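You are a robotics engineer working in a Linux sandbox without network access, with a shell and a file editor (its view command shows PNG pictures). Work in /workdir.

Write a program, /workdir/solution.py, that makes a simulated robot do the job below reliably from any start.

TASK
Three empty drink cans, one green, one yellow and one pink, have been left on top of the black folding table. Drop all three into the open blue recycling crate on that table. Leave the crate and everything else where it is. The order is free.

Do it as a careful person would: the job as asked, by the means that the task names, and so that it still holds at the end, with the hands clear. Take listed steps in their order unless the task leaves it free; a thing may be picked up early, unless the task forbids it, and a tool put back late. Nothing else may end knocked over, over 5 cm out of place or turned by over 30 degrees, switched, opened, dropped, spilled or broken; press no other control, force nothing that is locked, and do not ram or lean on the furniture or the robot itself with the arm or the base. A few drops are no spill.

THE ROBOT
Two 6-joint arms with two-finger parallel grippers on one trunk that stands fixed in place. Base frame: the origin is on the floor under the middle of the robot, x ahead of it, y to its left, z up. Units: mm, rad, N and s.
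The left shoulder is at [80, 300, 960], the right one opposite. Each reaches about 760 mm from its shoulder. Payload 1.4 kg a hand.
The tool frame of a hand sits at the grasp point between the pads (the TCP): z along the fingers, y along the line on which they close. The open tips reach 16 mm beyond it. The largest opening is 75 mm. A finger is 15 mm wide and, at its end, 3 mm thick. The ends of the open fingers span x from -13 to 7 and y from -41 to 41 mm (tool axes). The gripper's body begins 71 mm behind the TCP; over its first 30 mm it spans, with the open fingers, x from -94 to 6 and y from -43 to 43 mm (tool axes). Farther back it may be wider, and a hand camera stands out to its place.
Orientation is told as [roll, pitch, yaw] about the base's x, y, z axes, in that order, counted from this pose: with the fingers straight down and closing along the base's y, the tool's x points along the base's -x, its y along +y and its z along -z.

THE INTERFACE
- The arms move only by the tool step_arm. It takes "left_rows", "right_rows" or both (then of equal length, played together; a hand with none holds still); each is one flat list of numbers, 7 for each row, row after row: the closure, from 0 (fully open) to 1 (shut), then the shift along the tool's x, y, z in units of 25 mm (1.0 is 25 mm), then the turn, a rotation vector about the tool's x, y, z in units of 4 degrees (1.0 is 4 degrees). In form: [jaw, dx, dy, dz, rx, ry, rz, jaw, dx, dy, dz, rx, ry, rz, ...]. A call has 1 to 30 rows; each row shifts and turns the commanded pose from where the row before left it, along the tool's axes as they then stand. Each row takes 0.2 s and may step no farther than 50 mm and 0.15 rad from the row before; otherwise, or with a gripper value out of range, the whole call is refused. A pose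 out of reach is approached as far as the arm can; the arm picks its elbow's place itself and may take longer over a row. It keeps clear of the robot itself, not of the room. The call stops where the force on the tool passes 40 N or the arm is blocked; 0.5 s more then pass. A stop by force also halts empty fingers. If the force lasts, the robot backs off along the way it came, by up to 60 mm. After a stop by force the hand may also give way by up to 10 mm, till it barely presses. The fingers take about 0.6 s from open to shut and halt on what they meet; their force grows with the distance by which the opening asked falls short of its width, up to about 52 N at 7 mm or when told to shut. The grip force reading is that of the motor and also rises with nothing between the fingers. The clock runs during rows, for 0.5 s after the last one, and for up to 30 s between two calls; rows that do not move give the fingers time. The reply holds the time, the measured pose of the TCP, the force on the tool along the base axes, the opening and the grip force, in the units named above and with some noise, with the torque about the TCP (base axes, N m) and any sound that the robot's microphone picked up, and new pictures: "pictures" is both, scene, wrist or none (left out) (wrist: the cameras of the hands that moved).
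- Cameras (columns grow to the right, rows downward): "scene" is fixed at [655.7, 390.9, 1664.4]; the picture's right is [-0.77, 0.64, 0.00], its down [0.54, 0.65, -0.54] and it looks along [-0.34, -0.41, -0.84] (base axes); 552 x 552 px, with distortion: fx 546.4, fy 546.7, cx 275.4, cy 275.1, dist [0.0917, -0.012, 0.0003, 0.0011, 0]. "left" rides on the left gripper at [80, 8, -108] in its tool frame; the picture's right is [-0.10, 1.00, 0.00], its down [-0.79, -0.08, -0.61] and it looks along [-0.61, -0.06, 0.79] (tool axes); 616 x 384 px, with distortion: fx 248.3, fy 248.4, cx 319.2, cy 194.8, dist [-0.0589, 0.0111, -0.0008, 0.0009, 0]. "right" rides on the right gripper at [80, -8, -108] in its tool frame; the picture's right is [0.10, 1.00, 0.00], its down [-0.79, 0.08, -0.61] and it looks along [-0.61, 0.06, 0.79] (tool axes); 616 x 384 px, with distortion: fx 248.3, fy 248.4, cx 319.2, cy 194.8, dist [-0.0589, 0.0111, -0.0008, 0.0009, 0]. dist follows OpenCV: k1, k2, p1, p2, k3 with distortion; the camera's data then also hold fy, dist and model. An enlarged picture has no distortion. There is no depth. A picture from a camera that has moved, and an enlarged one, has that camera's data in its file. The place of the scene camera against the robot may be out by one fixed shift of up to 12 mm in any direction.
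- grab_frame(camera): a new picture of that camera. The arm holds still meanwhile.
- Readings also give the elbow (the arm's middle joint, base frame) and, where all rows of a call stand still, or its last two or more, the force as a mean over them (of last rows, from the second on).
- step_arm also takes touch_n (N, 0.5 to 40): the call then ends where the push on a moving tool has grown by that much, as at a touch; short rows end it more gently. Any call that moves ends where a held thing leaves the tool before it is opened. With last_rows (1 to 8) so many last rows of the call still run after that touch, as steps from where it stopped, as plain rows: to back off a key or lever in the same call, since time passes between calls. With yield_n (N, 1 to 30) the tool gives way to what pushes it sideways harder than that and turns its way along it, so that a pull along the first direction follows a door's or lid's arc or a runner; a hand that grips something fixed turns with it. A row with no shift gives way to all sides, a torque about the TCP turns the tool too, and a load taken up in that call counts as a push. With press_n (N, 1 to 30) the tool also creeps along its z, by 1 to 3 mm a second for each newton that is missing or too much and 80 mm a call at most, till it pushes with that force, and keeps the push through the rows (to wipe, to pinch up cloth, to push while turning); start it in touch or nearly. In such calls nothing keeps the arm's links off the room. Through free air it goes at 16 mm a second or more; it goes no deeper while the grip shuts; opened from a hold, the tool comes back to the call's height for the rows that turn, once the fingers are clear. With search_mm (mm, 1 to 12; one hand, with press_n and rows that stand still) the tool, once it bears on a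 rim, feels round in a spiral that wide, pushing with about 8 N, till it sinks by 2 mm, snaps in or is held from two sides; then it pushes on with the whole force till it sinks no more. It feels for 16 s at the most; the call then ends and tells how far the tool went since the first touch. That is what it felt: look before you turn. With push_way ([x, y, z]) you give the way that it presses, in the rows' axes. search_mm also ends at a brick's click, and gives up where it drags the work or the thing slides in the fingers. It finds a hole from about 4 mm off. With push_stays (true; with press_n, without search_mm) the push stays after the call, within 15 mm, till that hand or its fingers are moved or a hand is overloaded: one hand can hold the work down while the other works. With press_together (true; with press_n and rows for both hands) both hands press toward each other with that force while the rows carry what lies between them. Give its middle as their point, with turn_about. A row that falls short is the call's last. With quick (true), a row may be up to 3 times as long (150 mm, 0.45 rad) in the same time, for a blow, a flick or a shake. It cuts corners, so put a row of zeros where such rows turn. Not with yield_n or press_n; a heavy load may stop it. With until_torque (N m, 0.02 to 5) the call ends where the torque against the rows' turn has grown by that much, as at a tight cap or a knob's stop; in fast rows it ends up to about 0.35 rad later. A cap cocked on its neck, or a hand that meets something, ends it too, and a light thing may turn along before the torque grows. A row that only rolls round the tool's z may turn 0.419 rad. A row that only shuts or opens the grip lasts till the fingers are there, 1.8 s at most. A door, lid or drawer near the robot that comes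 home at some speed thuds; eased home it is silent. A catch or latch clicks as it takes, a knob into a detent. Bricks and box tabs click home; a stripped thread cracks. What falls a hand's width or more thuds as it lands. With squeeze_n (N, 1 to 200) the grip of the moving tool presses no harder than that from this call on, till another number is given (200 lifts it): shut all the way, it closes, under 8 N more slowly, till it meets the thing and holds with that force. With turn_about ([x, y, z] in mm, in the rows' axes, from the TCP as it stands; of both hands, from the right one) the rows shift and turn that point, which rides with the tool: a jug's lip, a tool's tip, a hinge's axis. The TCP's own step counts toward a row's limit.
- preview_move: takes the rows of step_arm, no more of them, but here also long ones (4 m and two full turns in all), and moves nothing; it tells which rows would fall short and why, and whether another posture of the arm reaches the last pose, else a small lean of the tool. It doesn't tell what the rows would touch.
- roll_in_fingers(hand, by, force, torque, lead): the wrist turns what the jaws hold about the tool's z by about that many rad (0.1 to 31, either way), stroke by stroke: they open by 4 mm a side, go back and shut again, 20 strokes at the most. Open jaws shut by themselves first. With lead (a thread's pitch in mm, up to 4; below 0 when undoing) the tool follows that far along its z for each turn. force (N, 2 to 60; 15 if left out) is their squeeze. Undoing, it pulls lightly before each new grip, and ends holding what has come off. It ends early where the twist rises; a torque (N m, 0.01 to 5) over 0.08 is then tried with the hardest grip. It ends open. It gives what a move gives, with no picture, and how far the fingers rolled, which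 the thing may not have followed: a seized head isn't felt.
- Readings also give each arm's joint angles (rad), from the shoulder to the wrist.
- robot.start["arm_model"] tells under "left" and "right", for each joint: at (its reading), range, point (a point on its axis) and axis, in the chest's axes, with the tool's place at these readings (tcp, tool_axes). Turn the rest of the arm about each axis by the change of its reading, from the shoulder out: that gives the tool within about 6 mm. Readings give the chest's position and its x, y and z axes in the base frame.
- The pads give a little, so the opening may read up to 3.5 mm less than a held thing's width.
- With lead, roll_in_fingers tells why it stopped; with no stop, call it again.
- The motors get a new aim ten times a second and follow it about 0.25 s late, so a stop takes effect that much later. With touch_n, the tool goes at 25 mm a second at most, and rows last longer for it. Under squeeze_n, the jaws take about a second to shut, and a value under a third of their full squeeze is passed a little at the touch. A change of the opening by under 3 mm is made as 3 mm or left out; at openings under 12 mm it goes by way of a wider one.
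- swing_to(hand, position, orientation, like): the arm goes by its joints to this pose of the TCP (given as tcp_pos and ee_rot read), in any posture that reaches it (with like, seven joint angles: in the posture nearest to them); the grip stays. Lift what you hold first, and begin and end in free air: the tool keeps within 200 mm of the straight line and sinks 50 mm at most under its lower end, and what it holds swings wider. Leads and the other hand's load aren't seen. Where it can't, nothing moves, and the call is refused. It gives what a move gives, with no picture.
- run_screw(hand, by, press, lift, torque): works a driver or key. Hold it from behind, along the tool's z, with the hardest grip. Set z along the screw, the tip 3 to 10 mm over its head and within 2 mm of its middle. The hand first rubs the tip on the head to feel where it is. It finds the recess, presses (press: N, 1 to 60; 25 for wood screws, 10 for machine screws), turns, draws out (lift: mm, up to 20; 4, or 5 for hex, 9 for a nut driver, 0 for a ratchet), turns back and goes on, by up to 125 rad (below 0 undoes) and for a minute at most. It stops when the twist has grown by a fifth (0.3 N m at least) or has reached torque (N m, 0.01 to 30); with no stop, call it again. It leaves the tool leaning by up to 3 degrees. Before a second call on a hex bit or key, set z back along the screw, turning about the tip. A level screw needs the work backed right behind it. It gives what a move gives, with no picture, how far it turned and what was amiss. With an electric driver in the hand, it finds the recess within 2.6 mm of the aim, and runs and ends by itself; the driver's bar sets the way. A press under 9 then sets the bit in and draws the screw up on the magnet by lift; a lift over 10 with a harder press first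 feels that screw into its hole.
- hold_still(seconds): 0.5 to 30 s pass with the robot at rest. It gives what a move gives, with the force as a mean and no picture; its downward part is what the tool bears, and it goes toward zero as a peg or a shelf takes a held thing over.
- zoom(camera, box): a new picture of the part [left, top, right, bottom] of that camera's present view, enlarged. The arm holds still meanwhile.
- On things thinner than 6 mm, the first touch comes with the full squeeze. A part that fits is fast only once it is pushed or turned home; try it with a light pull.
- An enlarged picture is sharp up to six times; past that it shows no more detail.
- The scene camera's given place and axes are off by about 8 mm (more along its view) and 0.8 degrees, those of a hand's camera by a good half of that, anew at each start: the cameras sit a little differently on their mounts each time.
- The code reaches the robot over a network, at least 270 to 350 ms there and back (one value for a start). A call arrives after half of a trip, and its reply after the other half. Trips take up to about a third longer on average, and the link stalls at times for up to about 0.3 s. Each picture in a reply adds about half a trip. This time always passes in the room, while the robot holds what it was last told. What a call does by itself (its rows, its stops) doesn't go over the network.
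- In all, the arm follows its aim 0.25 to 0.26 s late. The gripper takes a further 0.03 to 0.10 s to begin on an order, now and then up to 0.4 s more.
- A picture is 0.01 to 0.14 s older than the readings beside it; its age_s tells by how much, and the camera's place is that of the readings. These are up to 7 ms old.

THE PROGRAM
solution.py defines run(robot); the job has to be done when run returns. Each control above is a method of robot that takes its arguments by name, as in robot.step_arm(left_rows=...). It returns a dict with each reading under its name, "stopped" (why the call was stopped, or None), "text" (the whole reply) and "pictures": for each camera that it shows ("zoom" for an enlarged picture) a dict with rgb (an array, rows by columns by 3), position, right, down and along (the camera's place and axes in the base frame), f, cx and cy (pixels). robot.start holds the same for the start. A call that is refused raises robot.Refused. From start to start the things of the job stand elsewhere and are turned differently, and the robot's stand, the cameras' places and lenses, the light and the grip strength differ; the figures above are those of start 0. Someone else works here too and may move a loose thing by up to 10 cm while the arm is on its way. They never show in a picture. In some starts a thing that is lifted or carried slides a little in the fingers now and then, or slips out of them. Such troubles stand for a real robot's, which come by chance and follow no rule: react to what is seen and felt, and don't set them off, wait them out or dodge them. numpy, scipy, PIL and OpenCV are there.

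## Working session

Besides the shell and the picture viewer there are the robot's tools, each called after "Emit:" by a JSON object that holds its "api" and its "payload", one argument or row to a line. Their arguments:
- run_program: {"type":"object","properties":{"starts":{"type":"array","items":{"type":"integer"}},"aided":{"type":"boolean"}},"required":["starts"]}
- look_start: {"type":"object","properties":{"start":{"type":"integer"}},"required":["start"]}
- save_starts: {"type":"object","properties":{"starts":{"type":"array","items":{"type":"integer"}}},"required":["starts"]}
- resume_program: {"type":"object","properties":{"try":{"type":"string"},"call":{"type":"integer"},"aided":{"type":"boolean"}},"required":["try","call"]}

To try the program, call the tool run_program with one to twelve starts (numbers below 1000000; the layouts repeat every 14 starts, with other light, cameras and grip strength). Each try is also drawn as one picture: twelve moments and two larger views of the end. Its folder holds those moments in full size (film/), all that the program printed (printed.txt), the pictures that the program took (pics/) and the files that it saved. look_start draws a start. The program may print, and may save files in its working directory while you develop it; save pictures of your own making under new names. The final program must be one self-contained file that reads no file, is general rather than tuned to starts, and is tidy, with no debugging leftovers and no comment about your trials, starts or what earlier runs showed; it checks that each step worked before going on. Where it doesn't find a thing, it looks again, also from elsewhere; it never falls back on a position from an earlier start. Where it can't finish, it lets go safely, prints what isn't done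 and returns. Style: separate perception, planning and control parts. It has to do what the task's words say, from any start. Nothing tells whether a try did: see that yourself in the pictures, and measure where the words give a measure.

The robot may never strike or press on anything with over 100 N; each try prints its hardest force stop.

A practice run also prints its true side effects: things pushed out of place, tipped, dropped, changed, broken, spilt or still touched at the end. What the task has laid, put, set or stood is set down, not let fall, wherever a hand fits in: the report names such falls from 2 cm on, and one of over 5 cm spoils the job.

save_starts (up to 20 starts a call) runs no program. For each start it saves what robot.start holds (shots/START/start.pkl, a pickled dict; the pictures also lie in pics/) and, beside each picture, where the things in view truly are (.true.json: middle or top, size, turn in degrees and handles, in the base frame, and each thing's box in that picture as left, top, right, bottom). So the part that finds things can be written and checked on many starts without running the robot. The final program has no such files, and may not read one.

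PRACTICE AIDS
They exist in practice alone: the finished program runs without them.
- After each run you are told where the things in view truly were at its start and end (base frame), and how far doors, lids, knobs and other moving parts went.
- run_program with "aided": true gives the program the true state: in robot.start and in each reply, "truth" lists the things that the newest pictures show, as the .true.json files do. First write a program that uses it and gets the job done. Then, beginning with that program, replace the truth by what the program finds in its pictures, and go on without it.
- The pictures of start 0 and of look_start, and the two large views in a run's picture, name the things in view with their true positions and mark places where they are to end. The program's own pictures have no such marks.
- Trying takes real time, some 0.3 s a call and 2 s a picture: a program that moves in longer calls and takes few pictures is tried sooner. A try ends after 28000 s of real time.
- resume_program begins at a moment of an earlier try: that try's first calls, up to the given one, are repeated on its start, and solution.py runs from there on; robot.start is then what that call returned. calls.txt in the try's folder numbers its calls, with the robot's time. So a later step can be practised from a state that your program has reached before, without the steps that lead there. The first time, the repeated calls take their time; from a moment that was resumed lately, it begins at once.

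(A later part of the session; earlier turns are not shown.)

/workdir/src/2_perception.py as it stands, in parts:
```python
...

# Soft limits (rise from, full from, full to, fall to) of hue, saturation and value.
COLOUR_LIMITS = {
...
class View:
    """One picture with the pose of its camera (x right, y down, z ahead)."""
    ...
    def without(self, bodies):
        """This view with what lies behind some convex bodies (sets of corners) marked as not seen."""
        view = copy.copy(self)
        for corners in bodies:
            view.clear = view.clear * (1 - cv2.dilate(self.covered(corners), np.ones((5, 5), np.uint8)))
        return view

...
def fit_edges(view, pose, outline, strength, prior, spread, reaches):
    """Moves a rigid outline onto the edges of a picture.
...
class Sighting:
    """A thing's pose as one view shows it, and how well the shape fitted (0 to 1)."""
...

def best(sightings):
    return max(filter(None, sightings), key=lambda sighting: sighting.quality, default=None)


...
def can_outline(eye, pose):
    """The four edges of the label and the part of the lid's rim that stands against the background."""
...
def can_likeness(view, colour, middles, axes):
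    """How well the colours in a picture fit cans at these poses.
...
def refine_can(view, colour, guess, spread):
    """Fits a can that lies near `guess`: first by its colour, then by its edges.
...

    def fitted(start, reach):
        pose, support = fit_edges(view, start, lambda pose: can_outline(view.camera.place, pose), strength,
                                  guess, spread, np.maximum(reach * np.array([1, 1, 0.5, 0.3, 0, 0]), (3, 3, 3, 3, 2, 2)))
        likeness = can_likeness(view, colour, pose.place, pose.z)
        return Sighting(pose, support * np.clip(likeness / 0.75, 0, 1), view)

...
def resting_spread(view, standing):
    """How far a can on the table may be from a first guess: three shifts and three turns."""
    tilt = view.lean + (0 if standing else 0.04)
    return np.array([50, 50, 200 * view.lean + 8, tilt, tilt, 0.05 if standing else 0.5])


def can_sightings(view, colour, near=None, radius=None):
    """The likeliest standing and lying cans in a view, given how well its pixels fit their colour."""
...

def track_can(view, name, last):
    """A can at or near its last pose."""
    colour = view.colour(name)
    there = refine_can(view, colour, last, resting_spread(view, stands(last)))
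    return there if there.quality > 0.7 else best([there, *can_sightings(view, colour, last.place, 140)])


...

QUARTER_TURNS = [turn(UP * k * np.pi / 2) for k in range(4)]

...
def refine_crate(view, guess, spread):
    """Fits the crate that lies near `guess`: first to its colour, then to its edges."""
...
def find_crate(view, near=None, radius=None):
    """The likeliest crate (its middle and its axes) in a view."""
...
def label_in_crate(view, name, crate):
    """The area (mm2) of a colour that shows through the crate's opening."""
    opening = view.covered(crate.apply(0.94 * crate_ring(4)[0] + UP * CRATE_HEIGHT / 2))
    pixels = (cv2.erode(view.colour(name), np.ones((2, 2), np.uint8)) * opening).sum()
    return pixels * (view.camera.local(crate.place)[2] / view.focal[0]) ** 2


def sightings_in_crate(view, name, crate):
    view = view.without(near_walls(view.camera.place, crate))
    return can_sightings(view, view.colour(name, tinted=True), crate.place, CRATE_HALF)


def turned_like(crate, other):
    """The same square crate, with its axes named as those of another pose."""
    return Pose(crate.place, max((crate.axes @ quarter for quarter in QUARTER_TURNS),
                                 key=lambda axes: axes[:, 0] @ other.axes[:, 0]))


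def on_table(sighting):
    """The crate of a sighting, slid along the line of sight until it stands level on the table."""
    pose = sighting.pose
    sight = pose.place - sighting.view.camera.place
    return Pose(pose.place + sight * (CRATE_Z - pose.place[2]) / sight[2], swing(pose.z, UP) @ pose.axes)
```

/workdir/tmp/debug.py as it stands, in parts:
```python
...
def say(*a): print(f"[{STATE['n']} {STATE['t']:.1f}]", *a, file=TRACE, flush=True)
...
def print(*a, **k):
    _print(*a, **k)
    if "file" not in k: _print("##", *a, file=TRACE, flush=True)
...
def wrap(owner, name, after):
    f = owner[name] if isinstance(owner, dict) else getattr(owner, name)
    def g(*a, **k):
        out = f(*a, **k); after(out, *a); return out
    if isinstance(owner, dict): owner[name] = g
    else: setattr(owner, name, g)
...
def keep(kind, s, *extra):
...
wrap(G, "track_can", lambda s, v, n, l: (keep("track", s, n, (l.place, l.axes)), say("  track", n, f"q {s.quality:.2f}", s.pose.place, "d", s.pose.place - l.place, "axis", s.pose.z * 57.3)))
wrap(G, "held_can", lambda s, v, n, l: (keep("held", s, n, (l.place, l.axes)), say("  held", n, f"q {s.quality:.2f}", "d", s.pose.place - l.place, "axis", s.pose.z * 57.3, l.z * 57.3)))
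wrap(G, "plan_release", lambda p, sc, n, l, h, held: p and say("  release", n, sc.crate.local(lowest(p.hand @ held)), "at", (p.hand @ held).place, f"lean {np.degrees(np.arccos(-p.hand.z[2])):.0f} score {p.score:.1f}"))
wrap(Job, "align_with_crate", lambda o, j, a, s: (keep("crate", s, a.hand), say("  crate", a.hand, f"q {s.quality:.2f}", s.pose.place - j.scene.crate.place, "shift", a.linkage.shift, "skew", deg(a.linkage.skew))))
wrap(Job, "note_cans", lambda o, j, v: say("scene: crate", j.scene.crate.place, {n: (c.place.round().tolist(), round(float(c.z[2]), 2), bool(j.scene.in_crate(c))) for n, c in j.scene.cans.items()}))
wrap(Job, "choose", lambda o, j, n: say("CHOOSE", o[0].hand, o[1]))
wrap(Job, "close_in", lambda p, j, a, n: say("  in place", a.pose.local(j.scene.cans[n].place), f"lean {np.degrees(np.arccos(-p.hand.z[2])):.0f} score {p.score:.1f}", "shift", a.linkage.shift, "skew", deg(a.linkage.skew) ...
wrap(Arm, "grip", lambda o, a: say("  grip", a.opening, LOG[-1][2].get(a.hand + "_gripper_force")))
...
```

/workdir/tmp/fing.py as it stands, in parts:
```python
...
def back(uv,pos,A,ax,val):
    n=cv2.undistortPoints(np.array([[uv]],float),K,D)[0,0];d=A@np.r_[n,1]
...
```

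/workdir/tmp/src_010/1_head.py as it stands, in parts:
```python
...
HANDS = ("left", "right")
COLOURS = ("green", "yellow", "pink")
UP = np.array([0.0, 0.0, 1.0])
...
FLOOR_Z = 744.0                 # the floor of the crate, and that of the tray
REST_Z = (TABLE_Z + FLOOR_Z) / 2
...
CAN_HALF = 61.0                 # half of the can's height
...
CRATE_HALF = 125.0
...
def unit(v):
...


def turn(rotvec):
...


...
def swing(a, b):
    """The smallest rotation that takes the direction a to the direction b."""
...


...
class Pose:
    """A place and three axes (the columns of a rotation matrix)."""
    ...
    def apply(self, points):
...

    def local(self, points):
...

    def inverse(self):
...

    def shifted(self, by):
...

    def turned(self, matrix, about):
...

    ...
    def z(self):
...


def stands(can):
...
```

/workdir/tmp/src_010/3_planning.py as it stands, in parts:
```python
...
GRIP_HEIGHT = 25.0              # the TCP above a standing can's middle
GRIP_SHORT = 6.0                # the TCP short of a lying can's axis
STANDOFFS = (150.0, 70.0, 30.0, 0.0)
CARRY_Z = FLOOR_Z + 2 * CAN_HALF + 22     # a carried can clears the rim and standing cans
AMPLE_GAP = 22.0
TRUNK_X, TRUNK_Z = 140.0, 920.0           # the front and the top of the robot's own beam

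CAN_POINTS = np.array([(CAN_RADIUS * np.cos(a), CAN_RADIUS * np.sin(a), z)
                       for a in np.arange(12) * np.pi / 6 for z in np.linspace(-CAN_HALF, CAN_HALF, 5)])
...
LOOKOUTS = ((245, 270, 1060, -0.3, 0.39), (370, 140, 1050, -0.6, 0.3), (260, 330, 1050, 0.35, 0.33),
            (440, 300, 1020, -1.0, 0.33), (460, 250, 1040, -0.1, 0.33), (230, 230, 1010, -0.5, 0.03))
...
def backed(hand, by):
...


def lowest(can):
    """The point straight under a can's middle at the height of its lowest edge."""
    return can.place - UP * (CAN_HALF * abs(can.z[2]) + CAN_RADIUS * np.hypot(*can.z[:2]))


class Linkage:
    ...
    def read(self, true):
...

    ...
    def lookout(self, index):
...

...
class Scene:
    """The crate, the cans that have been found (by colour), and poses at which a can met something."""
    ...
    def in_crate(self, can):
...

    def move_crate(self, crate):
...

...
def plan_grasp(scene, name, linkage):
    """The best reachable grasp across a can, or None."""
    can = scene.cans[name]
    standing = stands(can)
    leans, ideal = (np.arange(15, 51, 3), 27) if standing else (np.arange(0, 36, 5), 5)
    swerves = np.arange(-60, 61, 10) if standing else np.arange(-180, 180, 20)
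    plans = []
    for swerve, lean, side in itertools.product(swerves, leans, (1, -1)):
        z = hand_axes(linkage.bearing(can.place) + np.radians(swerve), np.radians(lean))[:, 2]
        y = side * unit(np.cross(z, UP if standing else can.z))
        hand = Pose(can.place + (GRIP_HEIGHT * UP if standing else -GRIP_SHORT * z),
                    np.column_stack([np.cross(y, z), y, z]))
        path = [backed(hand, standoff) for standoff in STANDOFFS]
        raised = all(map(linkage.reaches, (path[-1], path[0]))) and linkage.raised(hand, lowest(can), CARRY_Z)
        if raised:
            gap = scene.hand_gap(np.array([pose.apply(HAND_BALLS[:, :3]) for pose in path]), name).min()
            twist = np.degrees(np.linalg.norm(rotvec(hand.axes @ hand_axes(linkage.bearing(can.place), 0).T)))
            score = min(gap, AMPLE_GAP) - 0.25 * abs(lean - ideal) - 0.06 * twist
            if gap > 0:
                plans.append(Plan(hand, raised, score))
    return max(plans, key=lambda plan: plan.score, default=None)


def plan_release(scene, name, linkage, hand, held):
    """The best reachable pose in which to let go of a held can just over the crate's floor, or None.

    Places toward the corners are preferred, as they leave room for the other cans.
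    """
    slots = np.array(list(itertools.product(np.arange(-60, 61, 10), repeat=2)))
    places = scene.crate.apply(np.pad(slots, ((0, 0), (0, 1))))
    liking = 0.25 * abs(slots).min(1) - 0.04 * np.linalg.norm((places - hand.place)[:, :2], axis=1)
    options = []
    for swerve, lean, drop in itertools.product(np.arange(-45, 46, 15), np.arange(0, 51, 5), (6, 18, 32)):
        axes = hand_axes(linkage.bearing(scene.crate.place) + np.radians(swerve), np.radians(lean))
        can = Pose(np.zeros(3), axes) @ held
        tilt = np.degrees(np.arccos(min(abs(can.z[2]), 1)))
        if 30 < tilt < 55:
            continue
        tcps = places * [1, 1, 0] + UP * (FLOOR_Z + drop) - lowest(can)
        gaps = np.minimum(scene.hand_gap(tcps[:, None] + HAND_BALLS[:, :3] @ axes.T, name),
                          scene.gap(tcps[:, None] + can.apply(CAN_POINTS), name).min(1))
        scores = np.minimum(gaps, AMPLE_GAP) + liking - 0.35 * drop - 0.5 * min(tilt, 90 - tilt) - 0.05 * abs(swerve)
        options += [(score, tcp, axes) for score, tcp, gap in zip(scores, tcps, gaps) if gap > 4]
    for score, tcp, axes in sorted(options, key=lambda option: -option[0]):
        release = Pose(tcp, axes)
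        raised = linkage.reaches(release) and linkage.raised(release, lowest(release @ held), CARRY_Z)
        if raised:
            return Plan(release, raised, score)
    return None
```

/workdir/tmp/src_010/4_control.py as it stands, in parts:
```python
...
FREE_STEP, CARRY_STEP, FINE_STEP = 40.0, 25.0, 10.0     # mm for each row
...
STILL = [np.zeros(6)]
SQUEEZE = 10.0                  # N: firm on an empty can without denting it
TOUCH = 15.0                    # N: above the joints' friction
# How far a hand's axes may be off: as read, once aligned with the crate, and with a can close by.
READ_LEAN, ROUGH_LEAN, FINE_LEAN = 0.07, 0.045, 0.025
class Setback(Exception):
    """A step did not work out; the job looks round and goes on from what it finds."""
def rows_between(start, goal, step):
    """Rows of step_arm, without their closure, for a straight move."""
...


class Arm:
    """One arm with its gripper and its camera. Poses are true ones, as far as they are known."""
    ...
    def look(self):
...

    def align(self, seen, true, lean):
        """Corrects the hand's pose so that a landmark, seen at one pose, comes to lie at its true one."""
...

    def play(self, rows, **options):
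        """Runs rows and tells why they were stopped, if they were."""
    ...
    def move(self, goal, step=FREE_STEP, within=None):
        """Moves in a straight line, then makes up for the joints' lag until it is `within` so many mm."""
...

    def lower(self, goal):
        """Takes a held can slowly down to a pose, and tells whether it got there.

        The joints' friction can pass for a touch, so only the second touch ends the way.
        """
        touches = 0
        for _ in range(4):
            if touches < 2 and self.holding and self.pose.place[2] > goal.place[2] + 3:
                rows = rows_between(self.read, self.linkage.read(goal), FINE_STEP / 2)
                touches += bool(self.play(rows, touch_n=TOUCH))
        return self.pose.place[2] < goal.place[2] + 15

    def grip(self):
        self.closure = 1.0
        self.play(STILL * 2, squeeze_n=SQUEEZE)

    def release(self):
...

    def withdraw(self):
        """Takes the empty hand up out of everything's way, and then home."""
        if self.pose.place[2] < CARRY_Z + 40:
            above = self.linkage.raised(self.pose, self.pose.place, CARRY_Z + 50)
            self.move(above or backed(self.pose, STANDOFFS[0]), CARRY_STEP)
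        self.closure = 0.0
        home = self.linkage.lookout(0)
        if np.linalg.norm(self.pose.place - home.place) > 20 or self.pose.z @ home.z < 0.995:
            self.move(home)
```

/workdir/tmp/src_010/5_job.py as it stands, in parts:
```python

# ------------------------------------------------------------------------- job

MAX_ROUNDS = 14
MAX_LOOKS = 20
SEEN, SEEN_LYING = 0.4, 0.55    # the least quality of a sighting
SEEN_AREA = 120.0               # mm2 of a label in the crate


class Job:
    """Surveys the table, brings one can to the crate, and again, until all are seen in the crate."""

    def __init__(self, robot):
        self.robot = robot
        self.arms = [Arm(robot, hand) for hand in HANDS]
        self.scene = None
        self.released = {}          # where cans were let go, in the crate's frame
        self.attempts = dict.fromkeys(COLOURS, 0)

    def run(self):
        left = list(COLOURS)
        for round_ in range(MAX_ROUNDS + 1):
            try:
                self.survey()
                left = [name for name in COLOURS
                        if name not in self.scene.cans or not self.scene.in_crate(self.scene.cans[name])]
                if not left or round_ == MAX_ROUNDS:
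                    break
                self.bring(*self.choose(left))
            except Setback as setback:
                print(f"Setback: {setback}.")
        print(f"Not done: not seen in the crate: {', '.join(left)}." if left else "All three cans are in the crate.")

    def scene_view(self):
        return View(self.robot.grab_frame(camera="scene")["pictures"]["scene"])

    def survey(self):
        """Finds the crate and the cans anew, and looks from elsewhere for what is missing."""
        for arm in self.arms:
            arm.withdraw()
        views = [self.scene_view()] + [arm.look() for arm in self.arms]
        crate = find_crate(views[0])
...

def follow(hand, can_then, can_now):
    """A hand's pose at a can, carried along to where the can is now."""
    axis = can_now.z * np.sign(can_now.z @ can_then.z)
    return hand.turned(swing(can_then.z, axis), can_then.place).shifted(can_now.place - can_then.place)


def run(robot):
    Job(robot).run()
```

```bash
cd /workdir && python - <<'E'
def sub(p,old,new,end=None):
    s=open(p).read()
    if end is not None:
        i=s.index(old);j=s.index(end,i);old=s[i:j]
    assert s.count(old)==1,(p,old,s.count(old))
    open(p,'w').write(s.replace(old,new))
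P='src/2_perception.py'
sub(P,'''    def fitted(start, reach):''','''    def fitted(start, reach):
        reaches = np.maximum(reach * np.array([1, 1, 0.5, 0.3, 0, 0]), (3, 3, 3, 3, 2, 2))
        pose, support = fit_edges(view, start, lambda pose: can_outline(view.camera.place, pose),
                                  strength, guess, spread, reaches)
''',end='        likeness = can_likeness(view, colour, pose.place')
sub(P,'def track_can(','''def loose_can(view, name, last):
    """A can that may have slid or tilted a little since it was at its last pose."""
    colour = view.colour(name)
    guesses = (last.turned(turn(view.camera.axes[:, 0] * angle), last.place) for angle in (0, -0.25, 0.25))
    return best(refine_can(view, colour, guess, np.array([12, 12, 12, 0.15, 0.15, 0.15])) for guess in guesses)


def track_can(view, name, last):
    """A can on the table at or near its last pose."""
    colour = view.colour(name)
    found = refine_can(view, colour, last, resting_spread(view, stands(last)))
    if found.quality < 0.7:
        found = best([found, *can_sightings(view, colour, last.place, 140)])
    if found.quality < 0.6:
        tilted = loose_can(view, name, found.pose)
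        found = tilted if tilted.quality > found.quality + 0.1 else found
    return found


''',end='QUARTER_TURNS = ')
sub(P,'''def on_table(sighting):''','''def anchored(view, crate):
    """A view with its camera moved so that the crate shows where it is known to be."""
    seen = find_crate(view, crate.place, 90)
    view = copy.copy(view)
    if seen.quality > SEEN:
        view.camera = crate @ turned_like(seen.pose, crate).inverse() @ view.camera
    return view


def on_table(sighting):''')
sub(P,'''def best(sightings):''','''def credible(can):
    return can.quality > (SEEN if stands(can.pose) else SEEN_LYING)


def best(sightings):''')
sub(P,'''# Soft limits (rise from''','''SEEN, SEEN_LYING = 0.4, 0.55    # the least quality of a sighting
SEEN_AREA = 150.0               # mm2 of a label in the crate

# Soft limits (rise from''')

L='src/3_planning.py'
sub(L,"CARRY_Z = FLOOR_Z + 2 * CAN_HALF + 22 ","CARRY_Z = FLOOR_Z + 2 * CAN_HALF + 30 ")
sub(L,'''        y = side * unit(np.cross(z, UP if standing else can.z))
        hand = Pose(can.place + (GRIP_HEIGHT * UP if standing else -GRIP_SHORT * z),
''','''        y = side * unit(np.cross(z, can.z))
        hand = Pose(can.place + (GRIP_HEIGHT * can.z if standing else -GRIP_SHORT * z),
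''')
sub(L,'''    for swerve, lean, drop in itertools.product(np.arange(-45, 46, 15), np.arange(0, 51, 5), (6, 18, 32)):
''','''    for swerve, lean, drop in itertools.product(np.arange(-75, 76, 15), np.arange(0, 51, 5), DROPS):
''')
sub(L,"AMPLE_GAP = 22.0\n","DROPS = (6.0, 18.0, 30.0, 42.0)           # heights over the crate's floor at which to let go\nAMPLE_GAP = 22.0\n")

C='src/4_control.py'
sub(C,"TOUCH = 15.0                    # N: above the joints' friction\n","")
sub(C,'    def lower(self, goal):','''    def lower(self, goal):
        """Takes a held can slowly down to a pose, and tells whether it got there."""
        for _ in range(2):
            if self.play(rows_between(self.read, self.linkage.read(goal), FINE_STEP * 0.7) + STILL):
                break
            if np.linalg.norm(self.pose.place - goal.place) < 4:
                break
        return self.pose.place[2] < goal.place[2] + 15

''',end='    def grip(self):')

open('src/5_job.py','w').write('''

# ------------------------------------------------------------------------- job

MAX_ROUNDS = 14
MAX_IDLE_ROUNDS = 3
MAX_LOOKS = 20
MAX_AIMS = 8
SURE = 0.8                      # the trust in a sighting at which the search for a can ends


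class Job:
    """Surveys the table, brings one can to the crate, and again, until all are seen in the crate."""

    def __init__(self, robot):
        self.robot = robot
        self.arms = [Arm(robot, hand) for hand in HANDS]
        self.scene = None
        self.released = {}                                  # where cans were let go, in the crate's frame
        self.decoys = {name: [] for name in COLOURS}        # places at which a close look showed no can
        self.attempts = dict.fromkeys(COLOURS, 0)

    def run(self):
        left, idle_rounds = COLOURS, 0
        for round_ in range(MAX_ROUNDS + 1):
            try:
                self.survey()
                left = [name for name in COLOURS
                        if name not in self.scene.cans or not self.scene.in_crate(self.scene.cans[name])]
                if not left or round_ == MAX_ROUNDS:
                    break
                choice = self.choose(left)
                if choice:
                    self.bring(*choice)
                else:
                    idle_rounds += 1
                    if idle_rounds == MAX_IDLE_ROUNDS:
                        break
            except Setback as setback:
                print(f"Setback: {setback}.")
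        for name in left:
            found = self.scene and name in self.scene.cans
            print(f"Not done: the {name} can {'could not be brought to the crate' if found else 'was not found'}.")
        if not left:
            print("All three cans are in the crate.")

    def scene_view(self):
        return View(self.robot.grab_frame(camera="scene")["pictures"]["scene"])

    def survey(self):
        """Takes the hands home and finds the crate and the cans anew."""
        for arm in self.arms:
            arm.withdraw()
        scene_view, hand_views = self.scene_view(), [arm.look() for arm in self.arms]
        crate = find_crate(scene_view)
        if crate.quality < SEEN:
            crate = best(map(find_crate, hand_views))
        if crate.quality < SEEN:
            raise Setback("the crate is not to be seen")
        self.scene = Scene(on_table(crate) if self.scene is None else turned_like(on_table(crate), self.scene.crate))
        for arm, view in zip(self.arms, hand_views):
            if arm.lean == READ_LEAN:
                self.align_with_crate(arm, find_crate(view, self.scene.crate.place, 90), SEEN)
        found = {name: [] for name in COLOURS}
        for views in self.views_round(scene_view):
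            for name, view in itertools.product(COLOURS, views):
                found[name] += [(self.trust(name, sighting), sighting.pose) for sighting in self.sightings(name, view)]
            likeliest = {name: max(found[name], key=lambda pair: pair[0]) for name in COLOURS if found[name]}
            self.scene.cans = {name: pose for name, (_, pose) in likeliest.items()}
            if sum(trust > SURE for trust, _ in likeliest.values()) == len(COLOURS):
                break

    def views_round(self, scene_view):
        """The views from home and then, for as long as more are asked for, one from each other lookout."""
        yield [scene_view] + [anchored(arm.view(), self.scene.crate) for arm in self.arms]
        for index, arm in itertools.product(range(1, len(LOOKOUTS)), self.arms):
            arm.move(arm.linkage.lookout(index))
            view = anchored(arm.look(), self.scene.crate)
            arm.withdraw()
            yield [view]

    def align_with_crate(self, arm, sighting, least_quality):
        if sighting.quality > least_quality:
            arm.align(turned_like(sighting.pose, self.scene.crate), self.scene.crate, ROUGH_LEAN)

    def sightings(self, name, view):
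        """Where a view shows a can: on the table by its shape, or in the crate, where its label is enough.

        A can in the crate whose shape doesn't show is taken to be where it was let go.
        """
        crate = self.scene.crate
        yield from filter(credible, can_sightings(view, view.colour(name)))
        if label_in_crate(view, name, crate) > SEEN_AREA:
            assumed = Sighting(crate @ self.released[name], 0.5, view) if name in self.released else Sighting(crate, 0, view)
            can = best([assumed] + [sighting for sighting in sightings_in_crate(view, name, crate)
                                    if self.scene.in_crate(sighting.pose)])
            yield Sighting(can.pose, 0.5 + 0.3 * can.quality, view)

    def trust(self, name, sighting):
        """Steep views place a can best, and other things pass more easily for a lying can."""
        can = sighting.pose
        steepness = unit(sighting.view.camera.place - can.place)[2]
        lying = not stands(can) and not self.scene.in_crate(can)
        doubted = any(np.linalg.norm(place - can.place) < 40 for place in self.decoys[name])
        return sighting.quality + 0.4 * steepness - 0.15 * lying - 0.3 * doubted

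    def choose(self, names):
        """The arm and the can with the most promising grasp, or None."""
        options = []
        for name, arm in itertools.product(names, self.arms):
            plan = name in self.scene.cans and plan_grasp(self.scene, name, arm.linkage)
            if plan:
                distance = np.linalg.norm(plan.hand.place - arm.linkage.shoulder)
                options.append((plan.score - 0.03 * distance - 8 * self.attempts[name], (arm, name)))
        return max(options, key=lambda option: option[0])[1] if options else None

    def bring(self, arm, name):
        """Takes one can to the crate. If that fails with the can still in hand, it is put back."""
        self.attempts[name] += 1
        raised = self.close_in(arm, name)
        held = arm.pose.inverse() @ self.scene.cans[name]
        way_back = (arm.linkage.read(raised), arm.read)
        arm.grip()
        if not arm.holding:
            arm.release()
            raise Setback(f"the fingers missed the {name} can")
        try:
            arm.move(raised, CARRY_STEP, within=8)
            self.deliver(arm, name, held)
        finally:
            if arm.holding:
                arm.put_back(*map(arm.linkage.true, way_back))

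    def watch_can(self, arm, name, last):
        """Looks for a can near its last pose. An upright can also tells the hand which way is up.

        Returns the can's pose, or None, and how far (mm) the look was from what was expected.
        """
        sighting = track_can(arm.look(), name, last)
        if not credible(sighting):
            return None, np.inf
        can = sighting.pose
        surprise = np.linalg.norm(can.place - last.place) + 200 * np.linalg.norm(np.cross(can.z, last.z))
        if can.z[2] > np.cos(0.08 + arm.lean):
            place = np.r_[can.place[:2], REST_Z + CAN_HALF]
            arm.align(can, Pose(place, swing(can.z, unit(can.z + 2 * UP)) @ can.axes),
                      FINE_LEAN if surprise < 12 else ROUGH_LEAN)
            can = Pose(place, swing(can.z, UP) @ can.axes)
        return can, surprise

    def close_in(self, arm, name):
        """Brings the open fingers round a can stage by stage, looking at each. Returns the pose to lift it to.

        The fingers pass the can's top only after two looks from just outside have shown it at rest.
        """
        plan, misses = None, 0
        for _ in range(MAX_LOOKS):
            last = self.scene.cans[name]
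            if plan is None:
                plan, planned, stage, looks = plan_grasp(self.scene, name, arm.linkage), last, 0, 0
                if plan is None:
                    raise Setback(f"no grasp for the {name} can")
            grasp = follow(plan.hand, planned, last)
            inside = stage > 1
            arm.move(backed(grasp, STANDOFFS[stage]), FINE_STEP if inside else FREE_STEP, within=4 if stage else None)
            can, surprise = self.watch_can(arm, name, last)
            if can is None:
                misses += 1
                if misses > 2:
                    self.decoys[name].append(last.place)
                    raise Setback(f"the {name} can is not where it was")
                stage, looks = max(stage - 1, 0), 0
                continue
            self.scene.cans[name] = can
            looks += 1
            miss = abs(backed(follow(plan.hand, planned, can), STANDOFFS[stage]).local(arm.pose.place))
            if np.linalg.norm(can.place - planned.place) > 25 or abs(can.z @ planned.z) < 0.95:
                if inside:
                    arm.move(backed(grasp, STANDOFFS[1]), FINE_STEP)
                plan = None
            elif inside and miss[1] > 7:
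                stage, looks = 1, 0
            elif surprise < 12 and (stage == 0 or (miss[1] < 2.5 and max(miss) < 7 and (inside or looks > 1))):
                if stage == len(STANDOFFS) - 1:
                    return plan.raised.shifted(can.place - planned.place)
                stage, looks = stage + 1, 0
        raise Setback(f"the hand did not settle on the {name} can")

    def crate_stayed(self):
        """Whether the scene camera shows the crate where it was. If not, the scene follows it."""
        sighting = find_crate(self.scene_view(), self.scene.crate.place, 140)
        crate = turned_like(on_table(sighting), self.scene.crate)
        corner = np.array([CRATE_HALF, CRATE_HALF, 0])
        moved = max(np.linalg.norm(crate.apply(side * corner) - self.scene.crate.apply(side * corner)) for side in (1, -1))
        if sighting.quality > SEEN and moved > 12:
            self.scene.move_crate(crate)
            return False
        return True

    def take_aim(self, arm, name, held):
        """Looks at the held can and at the crate under it, and aligns the hand with the crate.

        Returns the can's pose in the hand, and whether the hand is over the crate as planned.
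        """
        view = arm.look()
        can = loose_can(view, name, arm.pose @ held)
        if can.quality > SEEN:
            held = arm.pose.inverse() @ can.pose
        if not self.crate_stayed():
            return held, False
        view = view.without([(arm.pose @ held).apply(CAN_POINTS * 1.1)])
        spread = [15, 15, 4, view.lean / 2, view.lean / 2, 0.03]
        self.align_with_crate(arm, refine_crate(view, self.scene.crate, spread), 0.75 * SEEN)
        return held, True

    def deliver(self, arm, name, held):
        """Carries a can over a free place in the crate, checks the aim by sight, lowers it and lets go."""
        checked = False
        for _ in range(MAX_AIMS):
            plan = plan_release(self.scene, name, arm.linkage, arm.pose, held)
            if plan is None:
                raise Setback("no free place in the crate within reach")
            aimed = checked and np.linalg.norm(plan.raised.place - arm.pose.place) < 45
            arm.move(plan.raised, CARRY_STEP)
            if aimed:
                arrived = arm.lower(plan.hand)
                if not arm.holding:
                    break
                if not arrived:
                    self.scene.blocked.append(arm.pose @ held)
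                elif self.crate_stayed() or self.scene.in_crate(arm.pose @ held):
                    arm.release()
                    self.released[name] = self.scene.crate.inverse() @ arm.pose @ held
                    return
                arm.move(plan.raised, CARRY_STEP)
            held, checked = self.take_aim(arm, name, held)
        raise Setback(f"the {name} can " + ("found no way into the crate" if arm.holding else "slipped out"))


def run(robot):
    Job(robot).run()
''')
sub(L,'''def lowest(can):''','''def follow(hand, can_then, can_now):
    """A hand's pose at a can, carried along to where the can is now."""
    axis = can_now.z * np.sign(can_now.z @ can_then.z)
    return hand.turned(swing(can_then.z, axis), can_then.place).shifted(can_now.place - can_then.place)


def lowest(can):''')
sub(C,'''    def withdraw(self):''','''    def put_back(self, raised, grasp):
        """Sets a held can down where it was taken from, and lets go in any case."""
        try:
            self.move(self.linkage.raised(self.pose, self.pose.place, raised.place[2]) or self.pose, CARRY_STEP)
            self.move(raised, CARRY_STEP, within=4)
            self.lower(grasp)
        finally:
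            self.release()

    def withdraw(self):''')

D='tmp/debug.py'
sub(D,'wrap(G, "held_can", lambda s, v, n, l: (keep("held"','wrap(G, "loose_can", lambda s, v, n, l: (keep("held" if v.held_ else "loose"') if False else None
s=open(D).read()
s=s.replace('wrap(G, "held_can",','wrap(G, "loose_can",')
s=s.replace('lambda o, j, a, s: (keep("crate"','lambda o, j, a, s, q: (keep("crate"')
s=s.replace('wrap(Job, "note_cans", lambda o, j, v: say(','wrap(Job, "survey", lambda o, j: say(')
s=s.replace('say("CHOOSE", o[0].hand, o[1])','say("CHOOSE", o and (o[0].hand, o[1]))')
s=s.replace(''', f"lean {np.degrees(np.arccos(-p.hand.z[2])):.0f} score {p.score:.1f}", "shift"''',''', f"lean {np.degrees(np.arccos(-a.pose.z[2])):.0f}", "shift"''')
s=s.replace('def run(robot):\n    try:','''wrap(Job, "crate_stayed", lambda o, j: o or say("  CRATE MOVED", j.scene.crate.place))
_trust = Job.trust
def trust(j, n, s):
    t = _trust(j, n, s)
    if t < 0.95 or not stands(s.pose): say("    seen", n, f"q {s.quality:.2f} trust {t:.2f}", s.pose.place, s.pose.z)
    return t
Job.trust = trust
def run(robot):
    try:''')
open(D,'w').write(s)
E
./build.sh tmp/debug.py && rm -f trace.txt && cd tmp && python plan_t.py | grep -E "yellow|time" | paste - - 
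```

```text
0 yellow right grasp gap 141 27 27 | slot [ 60.  60. -40.] 35 44 gap 16 20	   time 4.6
1 yellow right grasp gap 83 27 27 | slot [-50.  60. -40.] 25 30 gap 23 25	   time 4.9
2 yellow right grasp gap 88 27 27 | slot [-60.  60. -40.] 25 35 gap 20 26	   time 4.9
3 yellow right grasp gap 81 27 27 | slot [-60. -50. -40.] 25 35 gap 24 26	   time 4.8
4 yellow right grasp gap 141 27 27 | slot [-60.  60. -40.] 40 49 gap 19 19	   time 4.9
5 yellow right grasp gap 82 27 37 | slot [ 60.  50. -40.] 35 44 gap 17 25	   time 4.6
6 yellow right grasp gap 79 27 37 | slot [-50.  60. -40.] 25 30 gap 23 26	   time 4.3
7 yellow right grasp gap 79 27 32 | slot [ 60. -60. -40.] 30 40 gap 19 25	   time 3.6
8 yellow right grasp gap 69 27 27 | slot [-60. -40. -28.] 35 44 gap 22 27	   time 4.0
9 yellow right grasp gap 85 27 27 | slot [-50.  60. -40.] 25 25 gap 24 26	   time 4.0
10 yellow right grasp gap 83 27 32 | slot [-60.  60. -40.] 40 49 gap 17 18	   time 4.2
11 yellow right grasp gap 78 27 27 | slot [-60. -60. -40.] 25 35 gap 19 26	   time 4.4
12 yellow right grasp gap 76 27 27 | slot [-50.  60. -40.] 25 25 gap 23 26	   time 4.4
13 yellow right grasp gap 108 27 27 | slot [-50.  60. -28.] 35 44 gap 22 27	   time 4.3
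```

Emit:
{"api": "run_program", "payload": {
  "starts": [16,17,18,19,22,24,26,28,29,30,31,32],
  "aided": true
}}

```text
start 16: the program ran to its end; ended at 147 s after 89 calls; force stops 0; side effects: none; picture: runs/011_start16/film.png
truly, at the start (base frame, mm): empty can middle [359.0, -332.0, 805.0], turned -154.0 degrees; recycling crate top [510.0, 6.0, 744.0], turned 174.0 degrees; empty can middle [527.0, -255.0, 805.0], turned -121.0 degrees; empty can middle [377.0, 206.0, 801.0], turned -76.0 degrees; tray middle [441.0, -370.0, 750.0], turned -90.0 degrees; bunch of bananas middle [520.0, 430.0, 773.0], turned -90.0 degrees; recycling crate middle [510.0, 6.0, 790.0], turned 174.0 degrees; jar middle [681.0, -350.0, 800.0], turned -90.0 degrees
truly, at the end (base frame, mm): empty can middle [448.0, -43.0, 805.0], turned -99.0 degrees; empty can middle [561.0, -56.0, 805.0], turned -94.0 degrees; empty can middle [448.0, 65.0, 805.0], turned -119.0 degrees; tray middle [441.0, -370.0, 750.0], turned -90.0 degrees; bunch of bananas middle [520.0, 430.0, 773.0], turned -90.0 degrees
truly, parts that move: kitchen trash can lid turns from 0 (shut) to 94 (open) degrees: -0 at the start, -0 to -0 on the way, -0 at the end
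All three cans are in the crate.

start 17: the program ran to its end; ended at 146 s after 89 calls; force stops 0; side effects: none; picture: runs/011_start17/film.png
truly, at the start (base frame, mm): empty can middle [399.0, -209.0, 805.0], turned -82.0 degrees; recycling crate top [480.0, 71.0, 744.0], turned 84.0 degrees; empty can middle [564.0, -190.0, 805.0], turned 35.0 degrees; empty can middle [460.0, 281.0, 801.0], turned 148.0 degrees; recycling crate middle [480.0, 71.0, 790.0], turned 84.0 degrees; tray middle [480.0, -270.0, 750.0], turned -90.0 degrees
truly, at the end (base frame, mm): empty can middle [411.0, 17.0, 805.0], turned -49.0 degrees; recycling crate top [480.0, 71.0, 744.0], turned 84.0 degrees; empty can middle [519.0, 20.0, 805.0], turned 65.0 degrees; empty can middle [420.0, 134.0, 805.0], turned 101.0 degrees; tray middle [480.0, -270.0, 750.0], turned -90.0 degrees; recycling crate middle [480.0, 71.0, 790.0], turned 84.0 degrees
truly, parts that move: kitchen trash can lid turns from 0 (shut) to 94 (open) degrees: -0 at the start, -0 to -0 on the way, -0 at the end
All three cans are in the crate.

start 18: the program ran to its end; ended at 217 s after 146 calls; force stops 0; side effects: none; picture: runs/011_start18/film.png
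truly, at the start (base frame, mm): empty can middle [413.0, -225.0, 805.0], turned 41.0 degrees; recycling crate top [523.0, 77.0, 744.0], turned -178.0 degrees; empty can middle [481.0, -332.0, 805.0], turned -56.0 degrees; empty can middle [337.0, 209.0, 801.0], turned 93.0 degrees; bunch of bananas middle [470.0, 480.0, 773.0], turned -90.0 degrees; tray middle [481.0, -320.0, 750.0], turned -90.0 degrees; recycling crate middle [523.0, 77.0, 790.0], turned -178.0 degrees
truly, at the end (base frame, mm): empty can middle [594.0, 36.0, 805.0], turned 83.0 degrees; empty can middle [468.0, 6.0, 805.0], turned 14.0 degrees; empty can middle [471.0, 127.0, 805.0], turned 90.0 degrees; tray middle [481.0, -320.0, 750.0], turned -90.0 degrees; bunch of bananas middle [470.0, 480.0, 773.0], turned -90.0 degrees; recycling crate middle [523.0, 77.0, 790.0], turned -178.0 degrees
truly, parts that move: kitchen trash can lid turns from 0 (shut) to 94 (open) degrees: -0 at the start, -0 to -0 on the way, -0 at the end
Setback: the green can is not where it was.
All three cans are in the crate.

start 19: the program ran to its end; ended at 147 s after 95 calls; force stops 0; side effects: none; picture: runs/011_start19/film.png
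truly, at the start (base frame, mm): empty can middle [490.0, -320.0, 805.0], turned 133.0 degrees; recycling crate top [571.0, -41.0, 744.0], turned -82.0 degrees; empty can middle [631.0, -293.0, 805.0], turned 131.0 degrees; empty can middle [437.0, 156.0, 801.0], turned -176.0 degrees; bunch of bananas middle [520.0, 430.0, 773.0], turned -90.0 degrees
truly, at the end (base frame, mm): empty can middle [510.0, -120.0, 805.0], turned -164.0 degrees; recycling crate top [571.0, -41.0, 744.0], turned -82.0 degrees; empty can middle [609.0, -57.0, 805.0], turned 168.0 degrees; empty can middle [504.0, 13.0, 805.0], turned 164.0 degrees; bunch of bananas middle [520.0, 430.0, 773.0], turned -90.0 degrees
All three cans are in the crate.

start 22: the program ran to its end; ended at 146 s after 88 calls; force stops 0; side effects: none; picture: runs/011_start22/film.png
truly, at the start (base frame, mm): empty can middle [462.0, -371.0, 805.0], turned 81.0 degrees; recycling crate top [571.0, -26.0, 744.0], turned 100.0 degrees; empty can middle [558.0, -276.0, 805.0], turned 171.0 degrees; empty can middle [367.0, 107.0, 801.0], turned -40.0 degrees; bunch of bananas middle [470.0, 430.0, 773.0], turned -90.0 degrees; tray middle [473.0, -370.0, 750.0], turned -90.0 degrees
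truly, at the end (base frame, mm): empty can middle [518.0, -95.0, 805.0], turned 138.0 degrees; recycling crate top [571.0, -26.0, 744.0], turned 100.0 degrees; empty can middle [652.0, -46.0, 805.0], turned -136.0 degrees; empty can middle [496.0, 28.0, 805.0], turned -38.0 degrees; tray middle [473.0, -370.0, 750.0], turned -90.0 degrees; bunch of bananas middle [470.0, 430.0, 773.0], turned -90.0 degrees
All three cans are in the crate.

start 24: the program ran to its end; ended at 140 s after 88 calls; force stops 0; side effects: none; picture: runs/011_start24/film.png
truly, at the start (base frame, mm): empty can middle [458.0, -229.0, 805.0], turned -52.0 degrees; recycling crate top [560.0, 27.0, 744.0], turned -177.0 degrees; empty can middle [586.0, -226.0, 805.0], turned 67.0 degrees; empty can middle [520.0, 224.0, 801.0], turned 16.0 degrees; bunch of bananas middle [570.0, 430.0, 773.0], turned -90.0 degrees; tray middle [530.0, -335.0, 750.0], turned -90.0 degrees
truly, at the end (base frame, mm): empty can middle [506.0, -27.0, 805.0], turned -11.0 degrees; recycling crate top [560.0, 27.0, 744.0], turned -177.0 degrees; empty can middle [619.0, -5.0, 805.0], turned 103.0 degrees; empty can middle [496.0, 82.0, 805.0], turned -7.0 degrees; tray middle [530.0, -335.0, 750.0], turned -90.0 degrees
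truly, parts that move: kitchen trash can lid turns from 0 (shut) to 94 (open) degrees: -0 at the start, -0 to -0 on the way, -0 at the end
All three cans are in the crate.

start 26: the program ran to its end; ended at 148 s after 95 calls; force stops 0; side effects: none; picture: runs/011_start26/film.png
truly, at the start (base frame, mm): empty can middle [439.0, -383.0, 805.0], turned -112.0 degrees; recycling crate top [416.0, -6.0, 744.0], turned 173.0 degrees; empty can middle [473.0, -260.0, 805.0], turned 156.0 degrees; empty can middle [448.0, 185.0, 801.0], turned -83.0 degrees; tray middle [430.0, -367.0, 750.0], turned -90.0 degrees; bunch of bananas middle [470.0, 480.0, 773.0], turned -90.0 degrees; recycling crate middle [416.0, -6.0, 790.0], turned 173.0 degrees; jar middle [670.0, -347.0, 800.0], turned -90.0 degrees
truly, at the end (base frame, mm): empty can middle [360.0, -52.0, 805.0], turned -64.0 degrees; recycling crate top [416.0, -6.0, 744.0], turned 173.0 degrees; empty can middle [474.0, -71.0, 805.0], turned 178.0 degrees; empty can middle [479.0, 48.0, 805.0], turned -109.0 degrees; tray middle [430.0, -367.0, 750.0], turned -90.0 degrees; bunch of bananas middle [470.0, 480.0, 773.0], turned -90.0 degrees; recycling crate middle [416.0, -6.0, 790.0], turned 173.0 degrees
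All three cans are in the crate.

start 28: the program ran to its end; ended at 150 s after 94 calls; force stops 0; side effects: none; picture: runs/011_start28/film.png
truly, at the start (base frame, mm): empty can middle [454.0, -212.0, 805.0], turned -13.0 degrees; recycling crate top [511.0, 35.0, 744.0], turned -71.0 degrees; empty can middle [500.0, -311.0, 805.0], turned 115.0 degrees; empty can middle [472.0, 281.0, 801.0], turned -153.0 degrees; bunch of bananas middle [570.0, 480.0, 773.0], turned -90.0 degrees; tray middle [499.0, -320.0, 750.0], turned -90.0 degrees; recycling crate middle [511.0, 35.0, 790.0], turned -71.0 degrees
truly, at the end (base frame, mm): empty can middle [476.0, -35.0, 805.0], turned 16.0 degrees; recycling crate top [511.0, 35.0, 744.0], turned -71.0 degrees; empty can middle [591.0, 7.0, 805.0], turned 172.0 degrees; empty can middle [432.0, 72.0, 805.0], turned -179.0 degrees; tray middle [499.0, -320.0, 750.0], turned -90.0 degrees
truly, parts that move: kitchen trash can lid turns from 0 (shut) to 94 (open) degrees: -0 at the start, -0 to -0 on the way, -0 at the end
All three cans are in the crate.

start 29: the program ran to its end; ended at 148 s after 91 calls; force stops 0; side effects: none; picture: runs/011_start29/film.png
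truly, at the start (base frame, mm): empty can middle [382.0, -311.0, 805.0], turned 4.0 degrees; recycling crate top [483.0, 44.0, 744.0], turned 169.0 degrees; empty can middle [409.0, -199.0, 805.0], turned -79.0 degrees; empty can middle [362.0, 249.0, 801.0], turned -120.0 degrees; tray middle [385.0, -320.0, 750.0], turned -90.0 degrees; bunch of bananas middle [470.0, 480.0, 773.0], turned -90.0 degrees; recycling crate middle [483.0, 44.0, 790.0], turned 169.0 degrees; jar middle [625.0, -300.0, 800.0], turned -90.0 degrees
truly, at the end (base frame, mm): empty can middle [412.0, -7.0, 805.0], turned 50.0 degrees; recycling crate top [483.0, 44.0, 744.0], turned 169.0 degrees; empty can middle [533.0, -25.0, 805.0], turned -55.0 degrees; empty can middle [436.0, 99.0, 805.0], turned -144.0 degrees; tray middle [385.0, -320.0, 750.0], turned -90.0 degrees; bunch of bananas middle [470.0, 480.0, 773.0], turned -90.0 degrees; recycling crate middle [483.0, 44.0, 790.0], turned 169.0 degrees
truly, parts that move: kitchen trash can lid turns from 0 (shut) to 94 (open) degrees: -0 at the start, -0 to -0 on the way, -0 at the end
All three cans are in the crate.

start 30: the program ran to its end; ended at 137 s after 86 calls; force stops 0; side effects: none; picture: runs/011_start30/film.png
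truly, at the start (base frame, mm): empty can middle [359.0, -332.0, 805.0], turned -154.0 degrees; recycling crate top [510.0, 6.0, 744.0], turned 174.0 degrees; empty can middle [527.0, -255.0, 805.0], turned -121.0 degrees; empty can middle [377.0, 206.0, 801.0], turned -76.0 degrees; tray middle [441.0, -370.0, 750.0], turned -90.0 degrees; bunch of bananas middle [520.0, 430.0, 773.0], turned -90.0 degrees; recycling crate middle [510.0, 6.0, 790.0], turned 174.0 degrees; jar middle [681.0, -350.0, 800.0], turned -90.0 degrees
truly, at the end (base frame, mm): empty can middle [455.0, -43.0, 805.0], turned -112.0 degrees; empty can middle [564.0, -50.0, 805.0], turned -98.0 degrees; empty can middle [448.0, 66.0, 805.0], turned -115.0 degrees; tray middle [441.0, -370.0, 750.0], turned -90.0 degrees; bunch of bananas middle [520.0, 430.0, 773.0], turned -90.0 degrees
truly, parts that move: kitchen trash can lid turns from 0 (shut) to 94 (open) degrees: -0 at the start, -0 to -0 on the way, -0 at the end
All three cans are in the crate.

start 31: the program ran to its end; ended at 146 s after 94 calls; force stops 0; side effects: none; picture: runs/011_start31/film.png
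truly, at the start (base frame, mm): empty can middle [399.0, -209.0, 805.0], turned -82.0 degrees; recycling crate top [480.0, 71.0, 744.0], turned 84.0 degrees; empty can middle [564.0, -190.0, 805.0], turned 35.0 degrees; empty can middle [460.0, 281.0, 801.0], turned 148.0 degrees; recycling crate middle [480.0, 71.0, 790.0], turned 84.0 degrees; tray middle [480.0, -270.0, 750.0], turned -90.0 degrees
truly, at the end (base frame, mm): empty can middle [408.0, 18.0, 805.0], turned -63.0 degrees; empty can middle [509.0, 2.0, 805.0], turned 73.0 degrees; empty can middle [430.0, 122.0, 805.0], turned 128.0 degrees; tray middle [480.0, -270.0, 750.0], turned -90.0 degrees; recycling crate middle [480.0, 71.0, 790.0], turned 84.0 degrees
truly, parts that move: kitchen trash can lid turns from 0 (shut) to 94 (open) degrees: -0 at the start, -0 to -0 on the way, -0 at the end
All three cans are in the crate.

start 32: the program ran to its end; ended at 153 s after 94 calls; force stops 0; side effects: none; picture: runs/011_start32/film.png
truly, at the start (base frame, mm): empty can middle [413.0, -225.0, 805.0], turned 41.0 degrees; recycling crate top [523.0, 77.0, 744.0], turned -178.0 degrees; empty can middle [481.0, -332.0, 805.0], turned -56.0 degrees; empty can middle [337.0, 209.0, 801.0], turned 93.0 degrees; tray middle [481.0, -320.0, 750.0], turned -90.0 degrees; bunch of bananas middle [470.0, 480.0, 773.0], turned -90.0 degrees; recycling crate middle [523.0, 77.0, 790.0], turned -178.0 degrees
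truly, at the end (base frame, mm): empty can middle [463.0, 17.0, 805.0], turned 79.0 degrees; empty can middle [599.0, 51.0, 805.0], turned 0.0 degrees; empty can middle [463.0, 130.0, 805.0], turned 82.0 degrees; tray middle [481.0, -320.0, 750.0], turned -90.0 degrees; bunch of bananas middle [470.0, 480.0, 773.0], turned -90.0 degrees; recycling crate middle [523.0, 77.0, 790.0], turned -178.0 degrees
truly, parts that move: kitchen trash can lid turns from 0 (shut) to 94 (open) degrees: -0 at the start, -0 to -0 on the way, -0 at the end
All three cans are in the crate.
```

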